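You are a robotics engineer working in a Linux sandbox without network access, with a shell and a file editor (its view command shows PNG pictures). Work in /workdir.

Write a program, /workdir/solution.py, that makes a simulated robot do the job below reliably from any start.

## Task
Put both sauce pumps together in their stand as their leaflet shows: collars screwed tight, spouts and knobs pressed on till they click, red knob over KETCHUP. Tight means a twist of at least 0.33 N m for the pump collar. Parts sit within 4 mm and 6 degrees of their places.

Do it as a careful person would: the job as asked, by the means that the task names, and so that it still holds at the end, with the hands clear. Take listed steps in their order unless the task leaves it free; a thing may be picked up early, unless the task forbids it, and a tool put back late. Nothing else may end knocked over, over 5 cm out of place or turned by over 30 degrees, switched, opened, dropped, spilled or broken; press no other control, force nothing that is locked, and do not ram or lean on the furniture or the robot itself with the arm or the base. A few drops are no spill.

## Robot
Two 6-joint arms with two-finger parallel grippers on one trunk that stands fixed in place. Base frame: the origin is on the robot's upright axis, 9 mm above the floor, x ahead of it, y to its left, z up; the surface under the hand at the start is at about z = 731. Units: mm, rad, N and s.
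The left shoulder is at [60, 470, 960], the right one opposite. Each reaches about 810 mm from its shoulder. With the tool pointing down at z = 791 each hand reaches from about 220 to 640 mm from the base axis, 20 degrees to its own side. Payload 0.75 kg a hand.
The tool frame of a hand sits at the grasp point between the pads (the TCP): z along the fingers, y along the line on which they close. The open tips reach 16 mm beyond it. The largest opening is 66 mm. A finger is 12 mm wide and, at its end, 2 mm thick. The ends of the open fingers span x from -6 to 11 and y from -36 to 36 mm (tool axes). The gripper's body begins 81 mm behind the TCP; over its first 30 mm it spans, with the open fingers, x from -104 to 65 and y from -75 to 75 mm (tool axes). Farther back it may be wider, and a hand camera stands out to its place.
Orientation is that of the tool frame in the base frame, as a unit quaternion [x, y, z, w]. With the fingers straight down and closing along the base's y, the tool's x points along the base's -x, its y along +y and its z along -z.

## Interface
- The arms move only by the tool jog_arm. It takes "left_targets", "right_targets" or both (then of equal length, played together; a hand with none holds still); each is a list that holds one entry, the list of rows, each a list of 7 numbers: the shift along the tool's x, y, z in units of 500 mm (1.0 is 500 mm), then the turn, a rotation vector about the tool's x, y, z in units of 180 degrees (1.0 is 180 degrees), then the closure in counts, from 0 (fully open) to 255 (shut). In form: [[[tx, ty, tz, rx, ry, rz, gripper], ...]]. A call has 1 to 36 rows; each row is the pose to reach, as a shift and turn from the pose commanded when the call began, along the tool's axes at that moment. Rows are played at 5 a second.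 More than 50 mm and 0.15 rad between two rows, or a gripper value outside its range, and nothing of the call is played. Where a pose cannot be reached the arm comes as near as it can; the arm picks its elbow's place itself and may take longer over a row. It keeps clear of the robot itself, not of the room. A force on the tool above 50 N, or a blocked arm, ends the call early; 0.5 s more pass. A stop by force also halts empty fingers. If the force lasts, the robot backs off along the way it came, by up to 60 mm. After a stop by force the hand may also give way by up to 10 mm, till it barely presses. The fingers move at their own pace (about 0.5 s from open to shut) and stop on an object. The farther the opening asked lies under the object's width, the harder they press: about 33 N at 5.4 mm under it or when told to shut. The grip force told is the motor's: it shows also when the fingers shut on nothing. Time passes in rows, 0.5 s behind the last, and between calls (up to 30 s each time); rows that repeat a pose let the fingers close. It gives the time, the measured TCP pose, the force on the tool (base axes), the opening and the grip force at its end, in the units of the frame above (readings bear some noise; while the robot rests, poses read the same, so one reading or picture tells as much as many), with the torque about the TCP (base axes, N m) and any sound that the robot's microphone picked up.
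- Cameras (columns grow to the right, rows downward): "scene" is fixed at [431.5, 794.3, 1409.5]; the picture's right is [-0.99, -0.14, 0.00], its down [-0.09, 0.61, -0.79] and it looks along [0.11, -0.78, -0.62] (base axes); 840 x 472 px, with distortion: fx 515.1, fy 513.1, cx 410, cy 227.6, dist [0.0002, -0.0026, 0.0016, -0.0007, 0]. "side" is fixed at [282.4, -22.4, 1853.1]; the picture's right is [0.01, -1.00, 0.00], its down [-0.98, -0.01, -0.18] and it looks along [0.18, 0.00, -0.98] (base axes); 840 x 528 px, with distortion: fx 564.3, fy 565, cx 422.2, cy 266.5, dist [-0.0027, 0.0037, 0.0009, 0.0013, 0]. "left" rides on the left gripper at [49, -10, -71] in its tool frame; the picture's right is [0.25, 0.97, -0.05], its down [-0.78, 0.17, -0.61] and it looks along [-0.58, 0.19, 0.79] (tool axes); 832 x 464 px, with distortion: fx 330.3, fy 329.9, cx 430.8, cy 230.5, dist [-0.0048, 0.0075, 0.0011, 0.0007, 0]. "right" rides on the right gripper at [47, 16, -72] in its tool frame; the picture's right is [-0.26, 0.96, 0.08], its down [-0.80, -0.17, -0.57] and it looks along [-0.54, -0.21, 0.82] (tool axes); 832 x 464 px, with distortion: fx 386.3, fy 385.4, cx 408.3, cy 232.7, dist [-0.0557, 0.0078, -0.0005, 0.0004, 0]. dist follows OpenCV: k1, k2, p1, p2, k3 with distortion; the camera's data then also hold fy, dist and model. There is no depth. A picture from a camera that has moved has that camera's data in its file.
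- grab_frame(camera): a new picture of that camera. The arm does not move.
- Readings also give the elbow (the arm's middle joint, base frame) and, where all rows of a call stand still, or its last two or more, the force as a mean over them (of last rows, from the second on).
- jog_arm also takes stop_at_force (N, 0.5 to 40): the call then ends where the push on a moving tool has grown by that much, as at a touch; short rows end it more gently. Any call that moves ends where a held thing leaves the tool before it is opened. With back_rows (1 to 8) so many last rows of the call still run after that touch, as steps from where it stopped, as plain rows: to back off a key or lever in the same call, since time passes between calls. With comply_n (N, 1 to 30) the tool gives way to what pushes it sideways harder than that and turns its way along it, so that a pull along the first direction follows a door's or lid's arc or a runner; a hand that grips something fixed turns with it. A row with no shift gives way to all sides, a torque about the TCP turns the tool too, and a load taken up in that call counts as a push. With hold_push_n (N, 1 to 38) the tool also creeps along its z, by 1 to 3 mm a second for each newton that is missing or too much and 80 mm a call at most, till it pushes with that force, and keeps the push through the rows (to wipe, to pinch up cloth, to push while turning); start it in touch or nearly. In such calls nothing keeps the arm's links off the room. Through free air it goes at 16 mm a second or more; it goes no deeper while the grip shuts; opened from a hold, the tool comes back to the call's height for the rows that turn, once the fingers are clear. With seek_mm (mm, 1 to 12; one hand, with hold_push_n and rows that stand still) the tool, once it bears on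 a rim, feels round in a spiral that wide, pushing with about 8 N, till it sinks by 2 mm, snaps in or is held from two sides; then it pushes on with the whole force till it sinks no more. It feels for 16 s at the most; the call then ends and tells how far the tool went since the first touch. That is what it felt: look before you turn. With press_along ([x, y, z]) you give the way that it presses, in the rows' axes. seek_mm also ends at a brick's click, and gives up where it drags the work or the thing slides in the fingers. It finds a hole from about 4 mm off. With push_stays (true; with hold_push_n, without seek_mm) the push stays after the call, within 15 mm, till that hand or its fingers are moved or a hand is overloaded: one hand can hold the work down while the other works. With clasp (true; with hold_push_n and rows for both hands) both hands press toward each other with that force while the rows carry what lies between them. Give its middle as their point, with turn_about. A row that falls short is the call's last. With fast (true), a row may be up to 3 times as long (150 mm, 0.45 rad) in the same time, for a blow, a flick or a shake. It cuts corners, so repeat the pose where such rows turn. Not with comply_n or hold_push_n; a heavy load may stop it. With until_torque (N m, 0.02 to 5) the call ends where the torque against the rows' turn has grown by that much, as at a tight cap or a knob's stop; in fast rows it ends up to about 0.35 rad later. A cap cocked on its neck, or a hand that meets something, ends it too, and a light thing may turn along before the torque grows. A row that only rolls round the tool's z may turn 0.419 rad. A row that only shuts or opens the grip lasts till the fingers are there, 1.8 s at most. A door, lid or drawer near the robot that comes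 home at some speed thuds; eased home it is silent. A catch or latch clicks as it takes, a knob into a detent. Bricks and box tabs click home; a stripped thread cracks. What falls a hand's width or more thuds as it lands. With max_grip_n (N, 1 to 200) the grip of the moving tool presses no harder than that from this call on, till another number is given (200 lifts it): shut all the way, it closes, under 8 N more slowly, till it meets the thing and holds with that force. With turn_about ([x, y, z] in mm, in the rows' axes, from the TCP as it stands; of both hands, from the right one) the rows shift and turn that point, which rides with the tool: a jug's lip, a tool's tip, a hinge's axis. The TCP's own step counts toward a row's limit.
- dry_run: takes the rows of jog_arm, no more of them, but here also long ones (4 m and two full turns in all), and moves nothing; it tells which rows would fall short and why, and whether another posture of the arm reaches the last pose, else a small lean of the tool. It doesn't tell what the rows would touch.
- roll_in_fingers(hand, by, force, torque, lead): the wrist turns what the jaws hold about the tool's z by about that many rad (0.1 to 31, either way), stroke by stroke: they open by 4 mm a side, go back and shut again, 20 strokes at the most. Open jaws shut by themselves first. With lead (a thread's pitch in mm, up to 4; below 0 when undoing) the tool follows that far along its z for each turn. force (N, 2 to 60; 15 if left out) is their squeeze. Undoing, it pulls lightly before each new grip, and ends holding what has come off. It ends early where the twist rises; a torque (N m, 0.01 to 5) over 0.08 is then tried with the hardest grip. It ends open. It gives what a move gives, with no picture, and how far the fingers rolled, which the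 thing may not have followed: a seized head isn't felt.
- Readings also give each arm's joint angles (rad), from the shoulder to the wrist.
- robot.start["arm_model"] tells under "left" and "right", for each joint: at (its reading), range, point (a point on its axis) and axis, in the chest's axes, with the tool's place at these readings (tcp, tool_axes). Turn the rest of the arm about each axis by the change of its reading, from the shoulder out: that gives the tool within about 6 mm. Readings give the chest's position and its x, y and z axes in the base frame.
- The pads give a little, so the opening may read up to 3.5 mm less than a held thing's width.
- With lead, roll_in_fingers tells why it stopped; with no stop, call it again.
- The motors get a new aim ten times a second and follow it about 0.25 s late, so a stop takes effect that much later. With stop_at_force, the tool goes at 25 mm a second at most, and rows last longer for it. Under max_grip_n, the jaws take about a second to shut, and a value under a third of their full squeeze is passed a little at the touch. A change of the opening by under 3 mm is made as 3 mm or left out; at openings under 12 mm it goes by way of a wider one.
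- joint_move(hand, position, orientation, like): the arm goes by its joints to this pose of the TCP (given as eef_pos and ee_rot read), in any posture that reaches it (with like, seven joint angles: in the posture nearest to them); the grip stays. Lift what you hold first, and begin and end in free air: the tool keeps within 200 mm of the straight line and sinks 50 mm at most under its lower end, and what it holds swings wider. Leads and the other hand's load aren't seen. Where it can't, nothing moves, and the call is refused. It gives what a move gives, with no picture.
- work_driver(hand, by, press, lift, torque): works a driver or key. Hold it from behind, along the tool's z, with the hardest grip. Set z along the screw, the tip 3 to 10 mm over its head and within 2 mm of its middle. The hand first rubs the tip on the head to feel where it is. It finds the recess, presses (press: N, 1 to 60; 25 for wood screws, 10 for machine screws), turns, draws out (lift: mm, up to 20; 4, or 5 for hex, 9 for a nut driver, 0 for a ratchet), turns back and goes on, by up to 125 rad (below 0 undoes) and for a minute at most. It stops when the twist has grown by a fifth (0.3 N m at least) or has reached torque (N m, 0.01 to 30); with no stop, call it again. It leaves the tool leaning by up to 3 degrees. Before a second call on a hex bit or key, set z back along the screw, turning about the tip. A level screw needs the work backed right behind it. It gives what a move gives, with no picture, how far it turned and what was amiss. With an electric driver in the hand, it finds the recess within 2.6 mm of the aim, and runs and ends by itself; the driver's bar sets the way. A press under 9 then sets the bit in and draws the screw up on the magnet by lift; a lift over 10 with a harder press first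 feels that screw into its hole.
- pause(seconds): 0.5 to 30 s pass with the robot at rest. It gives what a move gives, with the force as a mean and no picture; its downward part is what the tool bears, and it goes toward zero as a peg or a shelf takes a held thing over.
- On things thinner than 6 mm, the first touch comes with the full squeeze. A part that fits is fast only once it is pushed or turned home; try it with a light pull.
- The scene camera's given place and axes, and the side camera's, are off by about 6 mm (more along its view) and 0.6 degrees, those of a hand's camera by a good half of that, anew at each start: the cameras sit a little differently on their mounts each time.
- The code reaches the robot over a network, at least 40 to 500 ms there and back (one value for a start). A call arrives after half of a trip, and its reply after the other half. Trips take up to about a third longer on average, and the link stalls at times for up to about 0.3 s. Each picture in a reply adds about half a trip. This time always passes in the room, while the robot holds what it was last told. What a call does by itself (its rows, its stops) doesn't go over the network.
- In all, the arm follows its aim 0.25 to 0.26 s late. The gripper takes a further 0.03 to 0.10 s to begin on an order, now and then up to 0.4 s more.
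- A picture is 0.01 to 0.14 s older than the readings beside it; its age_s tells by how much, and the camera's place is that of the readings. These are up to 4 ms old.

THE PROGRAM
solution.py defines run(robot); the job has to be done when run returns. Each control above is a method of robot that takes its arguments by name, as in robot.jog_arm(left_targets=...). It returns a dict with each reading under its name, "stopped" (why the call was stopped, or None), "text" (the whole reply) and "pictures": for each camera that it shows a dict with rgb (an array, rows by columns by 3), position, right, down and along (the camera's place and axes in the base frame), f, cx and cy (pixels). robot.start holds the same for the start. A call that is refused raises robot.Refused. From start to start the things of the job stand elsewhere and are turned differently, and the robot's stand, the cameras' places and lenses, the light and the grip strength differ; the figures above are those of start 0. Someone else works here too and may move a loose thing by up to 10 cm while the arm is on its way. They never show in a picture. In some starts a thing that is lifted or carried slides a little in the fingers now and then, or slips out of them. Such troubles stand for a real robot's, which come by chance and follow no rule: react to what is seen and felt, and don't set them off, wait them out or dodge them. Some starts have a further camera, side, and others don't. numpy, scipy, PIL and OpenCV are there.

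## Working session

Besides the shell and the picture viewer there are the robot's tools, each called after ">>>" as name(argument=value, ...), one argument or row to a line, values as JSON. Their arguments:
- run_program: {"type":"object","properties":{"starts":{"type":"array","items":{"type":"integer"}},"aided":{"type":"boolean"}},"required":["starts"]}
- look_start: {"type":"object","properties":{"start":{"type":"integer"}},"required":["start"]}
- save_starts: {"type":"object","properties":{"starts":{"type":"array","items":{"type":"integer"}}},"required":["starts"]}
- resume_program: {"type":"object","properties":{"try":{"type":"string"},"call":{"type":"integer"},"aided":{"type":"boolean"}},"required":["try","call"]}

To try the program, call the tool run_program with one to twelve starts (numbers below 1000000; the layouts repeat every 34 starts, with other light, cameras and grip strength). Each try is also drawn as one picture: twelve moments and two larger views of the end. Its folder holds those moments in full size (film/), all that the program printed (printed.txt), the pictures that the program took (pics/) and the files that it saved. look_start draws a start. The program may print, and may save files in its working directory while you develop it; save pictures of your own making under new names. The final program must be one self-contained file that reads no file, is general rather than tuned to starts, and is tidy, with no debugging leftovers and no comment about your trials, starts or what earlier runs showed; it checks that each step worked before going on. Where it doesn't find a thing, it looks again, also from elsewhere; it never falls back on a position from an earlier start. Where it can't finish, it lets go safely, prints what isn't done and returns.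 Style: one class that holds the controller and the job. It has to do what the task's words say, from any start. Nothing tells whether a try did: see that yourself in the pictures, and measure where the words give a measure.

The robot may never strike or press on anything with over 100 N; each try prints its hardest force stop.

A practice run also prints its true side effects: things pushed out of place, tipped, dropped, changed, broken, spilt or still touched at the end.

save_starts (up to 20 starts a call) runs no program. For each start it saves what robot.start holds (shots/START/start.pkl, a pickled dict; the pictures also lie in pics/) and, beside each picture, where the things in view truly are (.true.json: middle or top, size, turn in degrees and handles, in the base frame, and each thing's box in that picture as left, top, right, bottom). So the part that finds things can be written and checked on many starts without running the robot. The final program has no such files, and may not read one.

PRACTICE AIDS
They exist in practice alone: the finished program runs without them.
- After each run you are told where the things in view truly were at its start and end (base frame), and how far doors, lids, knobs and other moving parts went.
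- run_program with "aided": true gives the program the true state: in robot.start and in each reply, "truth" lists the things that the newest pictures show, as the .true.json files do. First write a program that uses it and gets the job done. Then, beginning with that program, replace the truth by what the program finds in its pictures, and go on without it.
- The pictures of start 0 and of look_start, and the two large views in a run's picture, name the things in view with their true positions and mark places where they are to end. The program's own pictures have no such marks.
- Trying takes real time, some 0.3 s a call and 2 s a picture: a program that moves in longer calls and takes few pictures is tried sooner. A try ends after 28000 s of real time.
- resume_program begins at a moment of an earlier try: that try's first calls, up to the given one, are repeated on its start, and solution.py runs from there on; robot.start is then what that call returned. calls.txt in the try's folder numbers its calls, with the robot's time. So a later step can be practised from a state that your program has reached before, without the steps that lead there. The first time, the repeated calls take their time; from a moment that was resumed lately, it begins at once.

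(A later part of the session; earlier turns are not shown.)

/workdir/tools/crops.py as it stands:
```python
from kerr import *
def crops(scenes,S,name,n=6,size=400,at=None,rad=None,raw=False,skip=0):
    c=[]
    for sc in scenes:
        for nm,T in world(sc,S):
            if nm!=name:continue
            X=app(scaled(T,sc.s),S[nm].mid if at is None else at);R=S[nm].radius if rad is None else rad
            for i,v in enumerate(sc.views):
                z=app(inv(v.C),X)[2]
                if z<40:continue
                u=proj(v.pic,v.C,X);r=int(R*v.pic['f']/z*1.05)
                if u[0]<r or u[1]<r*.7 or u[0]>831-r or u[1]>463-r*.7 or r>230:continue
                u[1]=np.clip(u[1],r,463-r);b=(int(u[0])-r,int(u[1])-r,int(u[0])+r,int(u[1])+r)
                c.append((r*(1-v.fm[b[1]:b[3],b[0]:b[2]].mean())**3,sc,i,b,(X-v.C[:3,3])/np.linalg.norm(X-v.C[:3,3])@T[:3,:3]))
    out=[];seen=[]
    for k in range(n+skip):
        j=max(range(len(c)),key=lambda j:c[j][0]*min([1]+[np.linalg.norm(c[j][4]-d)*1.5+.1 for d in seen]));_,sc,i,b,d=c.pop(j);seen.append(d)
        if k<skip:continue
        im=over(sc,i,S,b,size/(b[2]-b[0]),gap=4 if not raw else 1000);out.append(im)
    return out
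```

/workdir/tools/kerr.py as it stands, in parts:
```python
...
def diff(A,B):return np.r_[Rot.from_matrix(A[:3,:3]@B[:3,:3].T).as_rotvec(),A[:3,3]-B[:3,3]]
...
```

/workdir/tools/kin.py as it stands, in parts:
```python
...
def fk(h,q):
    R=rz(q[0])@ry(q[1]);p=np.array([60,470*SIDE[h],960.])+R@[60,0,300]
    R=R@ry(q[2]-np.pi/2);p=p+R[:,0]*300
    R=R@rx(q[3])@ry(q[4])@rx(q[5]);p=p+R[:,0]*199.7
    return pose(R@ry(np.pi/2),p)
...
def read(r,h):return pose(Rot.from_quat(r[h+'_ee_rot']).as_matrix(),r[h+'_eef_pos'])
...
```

View /workdir/v/a.png

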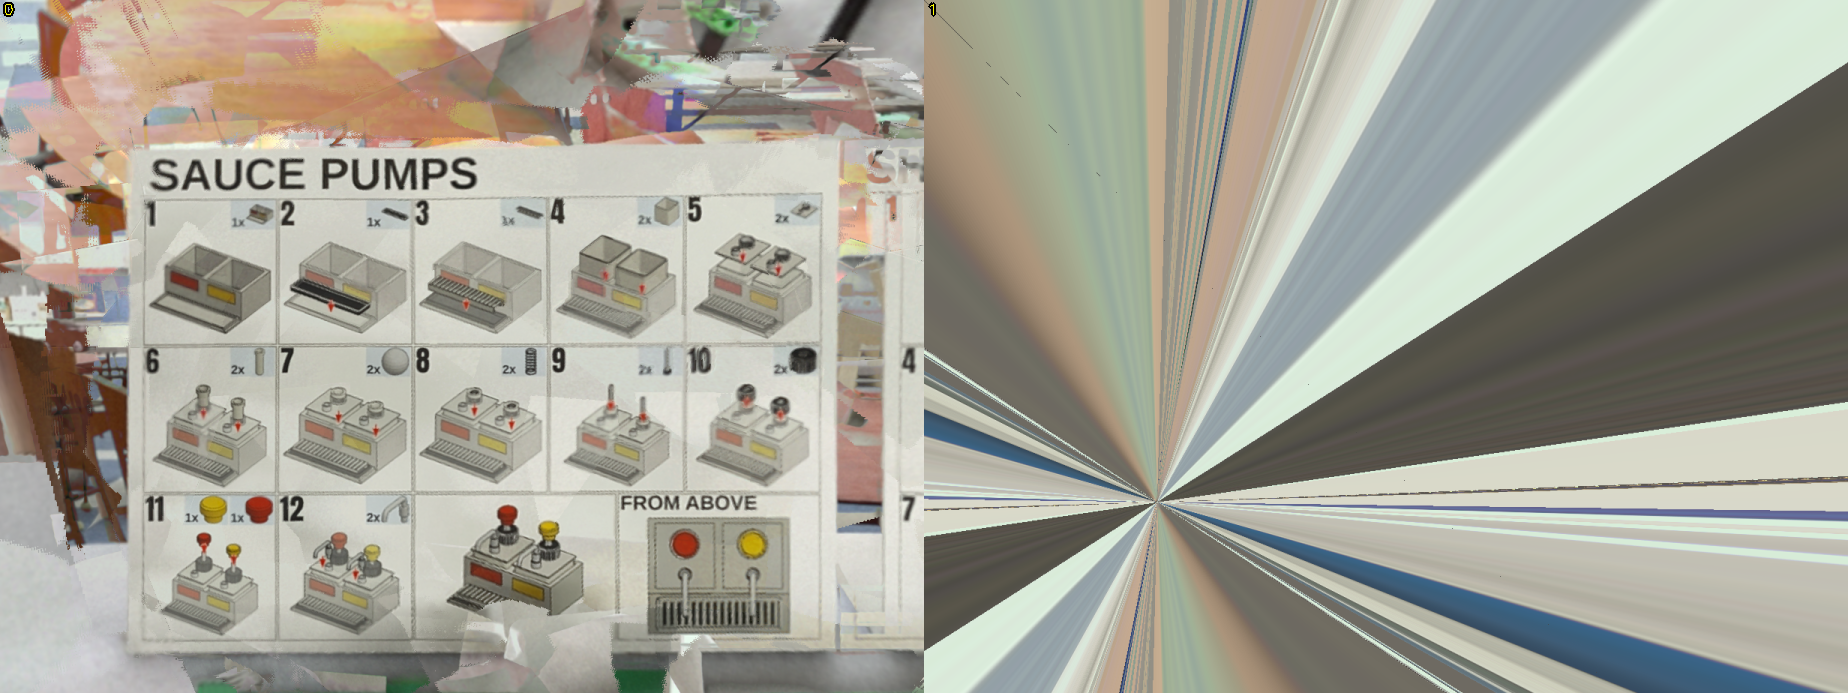

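```bash
cd /workdir && python - <<'EOF'
s=open('tools/leaf.py').read()
s=s.replace("            hull=","            if len({x.trainIdx for x,o in zip(m,ok[:,0]) if o})<28 or not .3<np.linalg.det(H/(H[2]@np.r_[u[ok[:,0]>0].mean(0),1]))<30:continue\n            hull=")
open('tools/leaf.py','w').write(s)
EOF
(python tools/leaf.py > /tmp/leaf.log 2>&1; python -c "
import numpy as np,cv2
cv2.imwrite('v/a.png',cv2.resize(np.load('data/leaf_raw.npy')[1][...,::-1],None,fx=.5,fy=.5,interpolation=3))") 
cat > src/a_geom.py <<'EOF'
"""Puts two sauce pumps together in their stand with a two-armed robot.

A small convolutional net names the piece of a part that each pixel shows. Meshes of the parts are fitted to
these maps, which gives the poses of the parts, of what is in the hands and of the hands themselves.
Lengths are in mm, angles in rad, and poses are 4 x 4 matrices.
"""
import base64
import itertools
import lzma
from types import SimpleNamespace as Record

import cv2
import numpy as np
from scipy.spatial.transform import Rotation

# ---------------------------------------------------------------------------------------------------- poses

X, Y, Z = np.eye(3)
DEG = np.pi / 180


def norm(v):
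    return np.linalg.norm(v, axis=-1)


def unit(v):
    return np.asarray(v, float) / (norm(v)[..., None] + 1e-12)


def turn(vector):
    """Rotation matrices from rotation vectors."""
    vector = np.array(vector, float)
    return Rotation.from_rotvec(vector.reshape(-1, 3)).as_matrix().reshape(vector.shape + (3,))


def turn_vector(R):
    """Rotation vectors from rotation matrices or poses."""
    return Rotation.from_matrix(R[..., :3, :3].reshape(-1, 3, 3).copy()).as_rotvec().reshape(R.shape[:-2] + (3,))


def about(axis, angle):
    """Rotation matrices about a unit axis."""
    K = np.array([[0, -axis[2], axis[1]], [axis[2], 0, -axis[0]], [-axis[1], axis[0], 0]])
    angle = np.asarray(angle, float)[..., None, None]
    return np.eye(3) + np.sin(angle) * K + (1 - np.cos(angle)) * (K @ K)


def pose(R=np.eye(3), at=(0, 0, 0)):
    T = np.zeros(np.broadcast_shapes(np.shape(R)[:-2], np.shape(at)[:-1]) + (4, 4))
    T[..., :3, :3], T[..., :3, 3], T[..., 3, 3] = R, at, 1
    return T


def inverse(T):
    R = np.swapaxes(T[..., :3, :3], -1, -2)
    return pose(R, -(R @ T[..., :3, 3:])[..., 0])


def apply(T, points):
    """Points taken through a pose or a stack of poses."""
    points = np.asarray(points, float)
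    moved = points @ np.swapaxes(T[..., :3, :3], -1, -2)
    return moved + (T[..., None, :3, 3] if points.ndim > 1 else T[..., :3, 3])


def shifted(T, by):
    return pose(at=by) @ T


def swung(T, R, pivot):
    return pose(R, pivot - R @ pivot) @ T


def scaled(T, scale):
    return T * [scale, scale, scale, 1]


def nudged(T, step):
    """The pose turned about its own origin by step[:3] and shifted by step[3:]."""
    return pose(turn(step[..., :3]) @ T[..., :3, :3], T[..., :3, 3] + step[..., 3:])


def gap(A, B):
    """The step that nudges A to B."""
    R = B[..., :3, :3] @ np.swapaxes(A[..., :3, :3], -1, -2)
    return np.concatenate([turn_vector(R), B[..., :3, 3] - A[..., :3, 3]], -1)


# --------------------------------------------------------------------------------------------------- shapes

LABELS = ("room mat holder robot rim wall well tray ketchup mustard pan pan_in grate grate_side jar jar_in lid "
          "lid_under neck neck_in socket socket_in barrel flange bore ball spring spring_end rod piston collar "
          "collar_top collar_in knob knob_top stem tube hub plug").split()
L = Record(**{name: number for number, name in enumerate(LABELS)})


def loft(rings, labels):
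    """Vertices, faces and face labels of the skin over a row of closed rings."""
    rings = np.asarray(rings, float)
    count, n, _ = rings.shape
    a = np.arange((count - 1) * n)
    b = a - a % n + (a + 1) % n
    faces = np.r_[np.c_[a, b, b + n], np.c_[a, b + n, a + n]]
    return rings.reshape(-1, 3), faces, np.tile(np.repeat(np.broadcast_to(labels, count - 1), n), 2)


def lathe(profile, labels, at=(0, 0), half=(0, 0), n=28):
    """A profile of (radius, z) swept round a rectangle of the given half sizes; radius None is its middle."""
    angle = (np.arange(n) + .5) * 2 * np.pi / n
    out = np.c_[np.cos(angle), np.sin(angle)] / (np.cos(np.pi / n) if half[0] else np.sinc(1 / n) ** 2)
    rings = [np.c_[(0 * out if r is None else np.sign(out) * half + out * r) + at, np.full(n, z)] for r, z in profile]
    return loft(rings, labels)


def box(x0, x1, y0, y1, z0, z1, labels):
    return lathe([(None, z0), (0, z0), (0, z1), (None, z1)], labels, ((x0 + x1) / 2, (y0 + y1) / 2),
                 ((x1 - x0) / 2, (y1 - y0) / 2), 4)


def pipe(path, radius, label, n=14):
    """A closed pipe along a path of (x, z)."""
    path = np.insert(np.array(path, float), 1, 0, axis=1)
    along = unit(np.diff(path, axis=0))
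    across = np.cross(Y, unit(np.r_[along[:1], along[1:] + along[:-1], along[-1:]]))
    angle = np.arange(n)[:, None] * 2 * np.pi / n
    rings = path[:, None] + radius * (across[:, None] * np.cos(angle) + Y * np.sin(angle))
    return loft(np.r_[0 * rings[:1] + path[0], rings, 0 * rings[:1] + path[-1]], label)


def mesh(*pieces):
    """Joins pieces and lists the edges that may show as an outline or as a border between two labels."""
    sizes = [len(piece[0]) for piece in pieces]
    starts = np.cumsum([0] + sizes[:-1])
    V = np.concatenate([piece[0] for piece in pieces])
    _, first, same = np.unique(np.c_[V.round(3), np.repeat(starts, sizes)], True, True, axis=0)
    F = first[same.ravel()][np.concatenate([piece[1] + start for piece, start in zip(pieces, starts)])]
    N = np.cross(V[F[:, 1]] - V[F[:, 0]], V[F[:, 2]] - V[F[:, 0]])
    real = norm(N) > 1e-6
    F, N, labels = F[real], unit(N[real]), np.concatenate([piece[2] for piece in pieces])[real]
    ends = np.sort(np.r_[F[:, :2], F[:, 1:], F[:, ::2]], axis=1)
    key = ends @ [len(V), 1]
    one, other = np.unique(key, True)[1], len(key) - 1 - np.unique(key[::-1], True)[1]
    E = np.c_[ends[one], one % len(F), other % len(F)]
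    border = (labels[E[:, 2]] != labels[E[:, 3]]) | (one == other)
    keep = border | ((N[E[:, 2]] * N[E[:, 3]]).sum(1) < .99999)
    middle = (V.min(0) + V.max(0)) / 2
    return Record(V=V, F=F, N=N, D=(N * V[F[:, 0]]).sum(1), labels=labels, E=E[keep], border=border[keep],
                  middle=middle, radius=norm(V - middle).max())


def stand_pieces():
    def ring(x, y0, y1, z):
        return [(x, max(y0, y1), z), (-x, max(y0, y1), z), (-x, min(y0, y1), z), (x, min(y0, y1), z)]

    pieces = [lathe([(0, 6), (0, 84.2)], L.wall, half=(59.4, 111.8), n=4), box(-124.6, 59.4, -111.8, 111.8, 0, 6, L.wall),
              lathe([(0, 6), (0, 10.8), (-2.9, 10.8), (-2.9, 6.1), (None, 6.1)], [L.wall] * 2 + [L.tray] * 2,
                    (TRAY_X, 0), (31.6, 107), 4)]
    for side, label in ((1, L.ketchup), (-1, L.mustard)):
        y = side * BAY_Y
        rings = [ring(59.4, 0, side * 111.8, 84.2), ring(52.3, y - 47.2, y + 47.2, 84.2),
                 ring(52.3, y - 47.2, y + 47.2, 6.1), ring(0, y, y, 6.1)]
        pieces += [loft(rings, [L.rim, L.well, L.well]), box(-59.9, -59.4, y - 40.1, y + 40.1, 45.5, 75.9, label)]
    return pieces


def finger_pieces():
    """The finger on the tool's +y side, with its pad at y = 0."""
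    def ring(points, y):
        x, z = np.array(points).T
        y = np.interp(z, [-64, -39.5, 16.7], y)
        return np.c_[x, y, z + .109 * y]

    edge = [(-1.8, 16.7), (8.3, 16.7), (18.9, -38.8), (25.5, -45.7), (26.5, -47.6), (29.3, -54.9), (28.3, -59.9),
            (23.1, -63.8), (-19, -61.7), (-25.1, -58.4), (-27.8, -52.2), (-25.3, -46.8), (-21.9, -39.8)]
    window = [(1.8, -1.4), (1.9, -1.4), (10.1, -43.6), (14.5, -48.2), (18.3, -52.3), (18.9, -53.2), (18.8, -54.7),
              (17.6, -55.9), (-18, -55.5), (-19.1, -55.3), (-18.4, -54.4), (-16.5, -49.7), (-13.7, -44.3)]
    pad, back = [8.9, 5.65, .16], [24.6, 24.65, 1.15]
    rings = [ring(window, back), ring(window, pad), ring(edge, pad), ring(edge, back), ring(window, back)]
    return [loft(rings, L.robot), box(-19.5, 19, 8.1, 25.7, -75.3, -61, L.robot)]


def holder_pieces(x, y, outer, inner, height):
    return [lathe([(outer, 0), (outer, height), (inner, height), (inner, 0)], L.holder, (x, y), n=20)]


TRAY_X, BAY_Y, NECK_X, SOCKET_X = -93.2, 54, 18.1, -29.9
HOLDERS = [(x, side * y, outer, inner, height) for side in (1, -1) for x, y, outer, inner, height in (
    (-19.7, 175.2, 18, 15, 24), (-19.7, 240.3, 14.4, 11.5, 13.6), (-19.7, 305.3, 6.7, 0, 13.6),
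    (-11.6, 375.5, 11, 5.7, 13.9), (-81.8, 325.4, 7.3, 4.7, 5))]
PIECES = {
    "mat": [lathe([(0, -8.2), (0, -1.5), (-1.5, 0), (None, 0)], L.mat, (-19.9, 0), (159.9, 410.2), 4)],
    "stand": stand_pieces(),
    **{f"holder{number}": holder_pieces(*holder) for number, holder in enumerate(HOLDERS)},
    "pan": [lathe([(None, 0), (3.5, 0), (4.5, 1), (5, 13.4), (4.4, 14), (2.2, 14), (2, 3), (None, 3)],
                  [L.pan] * 5 + [L.pan_in] * 2, half=(21.5, 95), n=16)],
    "grate": [box(-21.5, 21.5, -94.5, 94.5, 13.5, 16, [L.grate_side, L.grate_side, L.grate]),
              box(-21.5, -19, -94.5, 94.5, 0, 13.5, L.grate_side), box(19, 21.5, -94.5, 94.5, 0, 13.5, L.grate_side)],
    "jar": [lathe([(None, 0), (5.6, 0), (6.6, 1), (7, 91.4), (6.4, 92), (4.6, 92), (4.2, 3), (None, 3)],
                  [L.jar] * 5 + [L.jar_in] * 2, half=(43, 38), n=20)],
    "lid": [box(-52, 52, -47, 47, 6, 8.1, [L.lid_under, L.lid, L.lid]),
            lathe([(-2, 6), (-2, 0), (0, 0), (0, 6)], L.lid_under, half=(45.5, 40.5), n=4),
            lathe([(18, 8.1), (18, 12.8), (18.9, 13.8), (18.9, 22.5), (18.2, 24.6), (14.3, 24.6), (14.3, 8.2),
                   (None, 8.2)], [L.neck] * 5 + [L.neck_in] * 2, (NECK_X, 0)),
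            lathe([(10.4, 8.1), (10.4, 22.5), (6, 22.5), (6, 8.2), (None, 8.2)], [L.socket] * 2 + [L.socket_in] * 2,
                  (SOCKET_X, 0), n=20)],
    "barrel": [lathe([(None, 0), (11.5, 0), (13.7, 3), (13.7, 85), (17.5, 85), (17.5, 95), (12, 95), (12, 6), (None, 6)],
                     [L.barrel] * 3 + [L.flange] * 3 + [L.bore] * 2)],
    "ball": [lathe([(8.06 * np.sin(a), 8 - 8.06 * np.cos(a)) for a in np.linspace(0, np.pi, 11)], L.ball, n=20)],
    "spring": [lathe([(None, .5), (9.7, .5), (9.7, 49.5), (None, 49.5)], [L.spring_end, L.spring, L.spring_end], n=20)],
    "plunger": [lathe([(None, 0), (7.8, 0), (10.3, 2.5), (10.3, 13), (5.9, 13), (5.9, 71.5), (4.5, 73), (None, 73)],
                      [L.piston] * 4 + [L.rod] * 3, n=20)],
    "collar": [lathe([(20.5, 0), (23.9, 0), (24.4, 3), (24.4, 23), (22.1, 26.5), (6.8, 26.5), (6.8, 23), (20.5, 23),
                      (20.5, 0)], [L.collar] * 4 + [L.collar_top] + [L.collar_in] * 3)],
    "knob": [lathe([(None, 0), (13.9, 0), (13.9, 14), (21, 15), (21, 27), (18.1, 30), (None, 30)],
                   [L.stem] * 2 + [L.knob] * 2 + [L.knob_top] * 2)],
    "spout": [lathe([(None, 0), (3.5, 0), (4.6, 1.5), (4.6, 14.3), (8.5, 14.3), (8.5, 33), (None, 33)],
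                    [L.plug] * 3 + [L.hub] * 3, n=20),
              pipe([(0, 33), (0, 42.3), (-.6, 46.7), (-2.5, 49.8), (-5.7, 51.7), (-10, 52.3), (-50.6, 52.3), (-55, 51.6),
                    (-58.5, 49.6), (-60.9, 46.4), (-62.2, 42), (-63.4, 33.7)], 4.65, L.tube)],
    "finger": finger_pieces(),
    "palm": [box(-27, 27, -75, 75, -105, -75, L.robot), box(-24, 24, -22, 22, -150, -105, L.robot),
             box(-104, -58, -23, 23, -142, -100, L.robot), box(-60, -24, -14, 14, -145, -125, L.robot),
             box(-24, 24, -32, 32, -222, -150, L.robot), box(27, 62, -26, 26, -88, -72, L.robot)],
    "forearm": [box(-20, 190, -22, 22, -20, 20, L.robot), box(190, 315, -32, 32, -26, 26, L.robot)],
    "upper arm": [box(-25, 25, -45, 45, 0, 320, L.robot), box(25, 80, -45, 45, 278, 322, L.robot)],
}
MESHES = {name: mesh(*pieces) for name, pieces in PIECES.items()}
FIXED = ["mat", "stand"] + [f"holder{number}" for number in range(len(HOLDERS))]


def facing(shape, M):
    return shape.N @ np.linalg.solve(M[:3, :3], -M[:3, 3]) > shape.D


def cast(items, rays):
    """Depth, label and item number of what each ray (x, y, 1) hits first; an item is (mesh, pose in the camera)."""
    depth, label, owner = np.full(len(rays), 1e4), np.zeros(len(rays), int), np.full(len(rays), -1)
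    directions, rays = unit(rays), rays.astype("f")
    for number, (shape, M) in enumerate(items):
        middle = apply(M, shape.middle)
        outside = middle @ middle - shape.radius ** 2 * 1.1
        near = np.flatnonzero(directions @ middle > (np.sqrt(outside) if outside > 0 else -1e9))
        if not len(near):
            continue
        front = facing(shape, M)
        if not front.any():
            continue
        corners = apply(M, shape.V)[shape.F[front]]
        planes = np.cross(corners, corners[:, [1, 2, 0]])
        planes = (planes / ((planes[:, 0] * corners[:, 2]).sum(1)[:, None, None] - 1e-9)).astype("f")
        a, b, c = (rays[near] @ planes[:, k].T for k in range(3))
        closeness = (a + b + c) * (np.minimum(np.minimum(a, b), c) >= 0)
        face = closeness.argmax(1)
        distance = 1 / np.maximum(closeness[np.arange(len(near)), face], 1e-5)
        hit = distance < depth[near]
        depth[near[hit]], label[near[hit]], owner[near[hit]] = distance[hit], shape.labels[front][face[hit]], number
    return depth, label, owner


def outline(items, focal, spacing=5, which=None):
    """Visible points on the borders between labels, every few pixels, with the labels inside and outside."""
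    found = [np.zeros((0, 6))]
    for number in range(len(items)) if which is None else which:
        shape, M = items[number]
        a, b = facing(shape, M)[shape.E[:, 2:].T]
        A, B = apply(M, shape.V)[shape.E[(a != b) | (a & shape.border), :2].T]
        ahead = np.maximum(A[:, 2], B[:, 2]) > 15
        if not ahead.any():
            continue
        A, B = A[ahead], B[ahead]
        cut = A + (B - A) * (15 - A[:, 2:]) / (B[:, 2:] - A[:, 2:] + 1e-9)
        A, B = np.where(A[:, 2:] < 15, cut, A), np.where(B[:, 2:] < 15, cut, B)
        run = B[:, :2] / B[:, 2:] - A[:, :2] / A[:, 2:]
        ends = np.r_[0, np.cumsum(norm(run) + 1e-9)]
        step = np.clip(ends[-1] / 60, 1.5 / focal, spacing / focal)
        marks = np.arange(step / 2, ends[-1], step)
        i = np.searchsorted(ends, marks) - 1
        t = ((marks - ends[i]) / np.diff(ends)[i])[:, None]
        P = A[i] + (B[i] - A[i]) * t * A[i, 2:] / (t * A[i, 2:] + (1 - t) * B[i, 2:])
        rows = np.c_[P, unit(run)[i, ::-1] * [1, -1], np.full(len(i), number)]
        found.append(rows[(np.abs(P[:, :2] / P[:, 2:]) * focal < (450, 290)).all(1)])
    found = np.concatenate(found)
    P, normal, item = found[:, :3], found[:, 3:5], found[:, 5].astype(int)
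    rays, aside = P / P[:, 2:], np.c_[normal, 0 * item] * .8 / focal
    depth, label, owner = (values.reshape(2, -1) for values in cast(items, np.r_[rays - aside, rays + aside]))
    seen = (depth.max(0) > P[:, 2] * (1 - 2.8 / focal)) & (owner == item).any(0) & (label[0] != label[1])
    flip = owner[0] != item
    normal, label = np.where(flip[:, None], -normal, normal), np.where(flip, label[::-1], label)
    return Record(P=P[seen], normal=normal[seen], item=item[seen], inside=label[0, seen], outside=label[1, seen])


# ------------------------------------------------------------------------------------------------- the arms

HANDS = ("left", "right")
SIDE = {"left": 1, "right": -1}
OTHER = {"left": "right", "right": "left"}
UPPER_ARM, FOREARM, HAND = np.array([60., 0, 300]), 300, 199.7
JOINT_LOW, JOINT_HIGH = np.array([-3, -1.78, .07, -3, .12, -3]), np.array([3, 1.19, 3, 3, 2.15, 3])
MIRROR = np.diag([1., -1, 1, 1])


def links(shoulder, q):
    """Poses of the upper arm, the forearm, the rolled forearm and the tool at joint angles q (..., 6)."""
    upper = pose(about(Z, q[..., 0]) @ about(Y, q[..., 1]), shoulder)
    fore = upper @ pose(about(Y, q[..., 2] - np.pi / 2), UPPER_ARM)
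    rolled = fore @ pose(about(X, q[..., 3]), FOREARM * X)
    tool = rolled @ pose(about(Y, q[..., 4]) @ about(X, q[..., 5])) @ pose(about(Y, np.pi / 2), HAND * X)
    return upper, fore, rolled, tool


def joints(shoulder, T):
    """Joint angles for tool poses, and the angle by which they keep off their limits (below 0: out of reach)."""
    wrist = T[..., :3, 3] - HAND * T[..., :3, 2] - shoulder
    upper, lean = norm(UPPER_ARM), np.arctan2(UPPER_ARM[0], UPPER_ARM[2])
    stretch = (norm(wrist) ** 2 - upper ** 2 - FOREARM ** 2) / (2 * upper * FOREARM)
    bend = np.arccos(np.clip(stretch, -1, 1))
    heading = np.arctan2(wrist[..., 1], wrist[..., 0])
    pitch = (np.arctan2(norm(wrist[..., :2]), wrist[..., 2]) - lean
             - np.arctan2(FOREARM * np.sin(bend), upper + FOREARM * np.cos(bend)))
    M = about(Y, np.pi / 2 - pitch - bend - lean) @ about(Z, -heading) @ T[..., :3, :3] @ about(Y, -np.pi / 2)
    q = np.stack([heading, pitch, bend + lean, np.arctan2(M[..., 1, 0], -M[..., 2, 0]),
                  np.arccos(np.clip(M[..., 0, 0], -1, 1)), np.arctan2(M[..., 0, 1], M[..., 0, 2])], -1)
    return q, np.minimum(np.minimum(q - JOINT_LOW, JOINT_HIGH - q).min(-1), 3 * (.975 - stretch))


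def finger_poses(width):
    one = pose(at=Y * width / 2)
    return one, MIRROR @ one
EOF
cd src && python -c "
from a_geom import *
q=np.array([[.3,.2,1.4,.3,1.,.4]]*2);T=links(np.array([60,470,960.]),q)[3];print(joints(np.array([60,470,960.]),T))
import sys;sys.path.insert(0,'../tools');import kin;print(np.abs(kin.fk('left',q[0])-T[0]).max())"
```

```text
(array([[0.3, 0.2, 1.4, 0.3, 1. , 0.4],
       [0.3, 0.2, 1.4, 0.3, 1. , 0.4]]), array([0.88, 0.88]))
1.1102230246251565e-16
```

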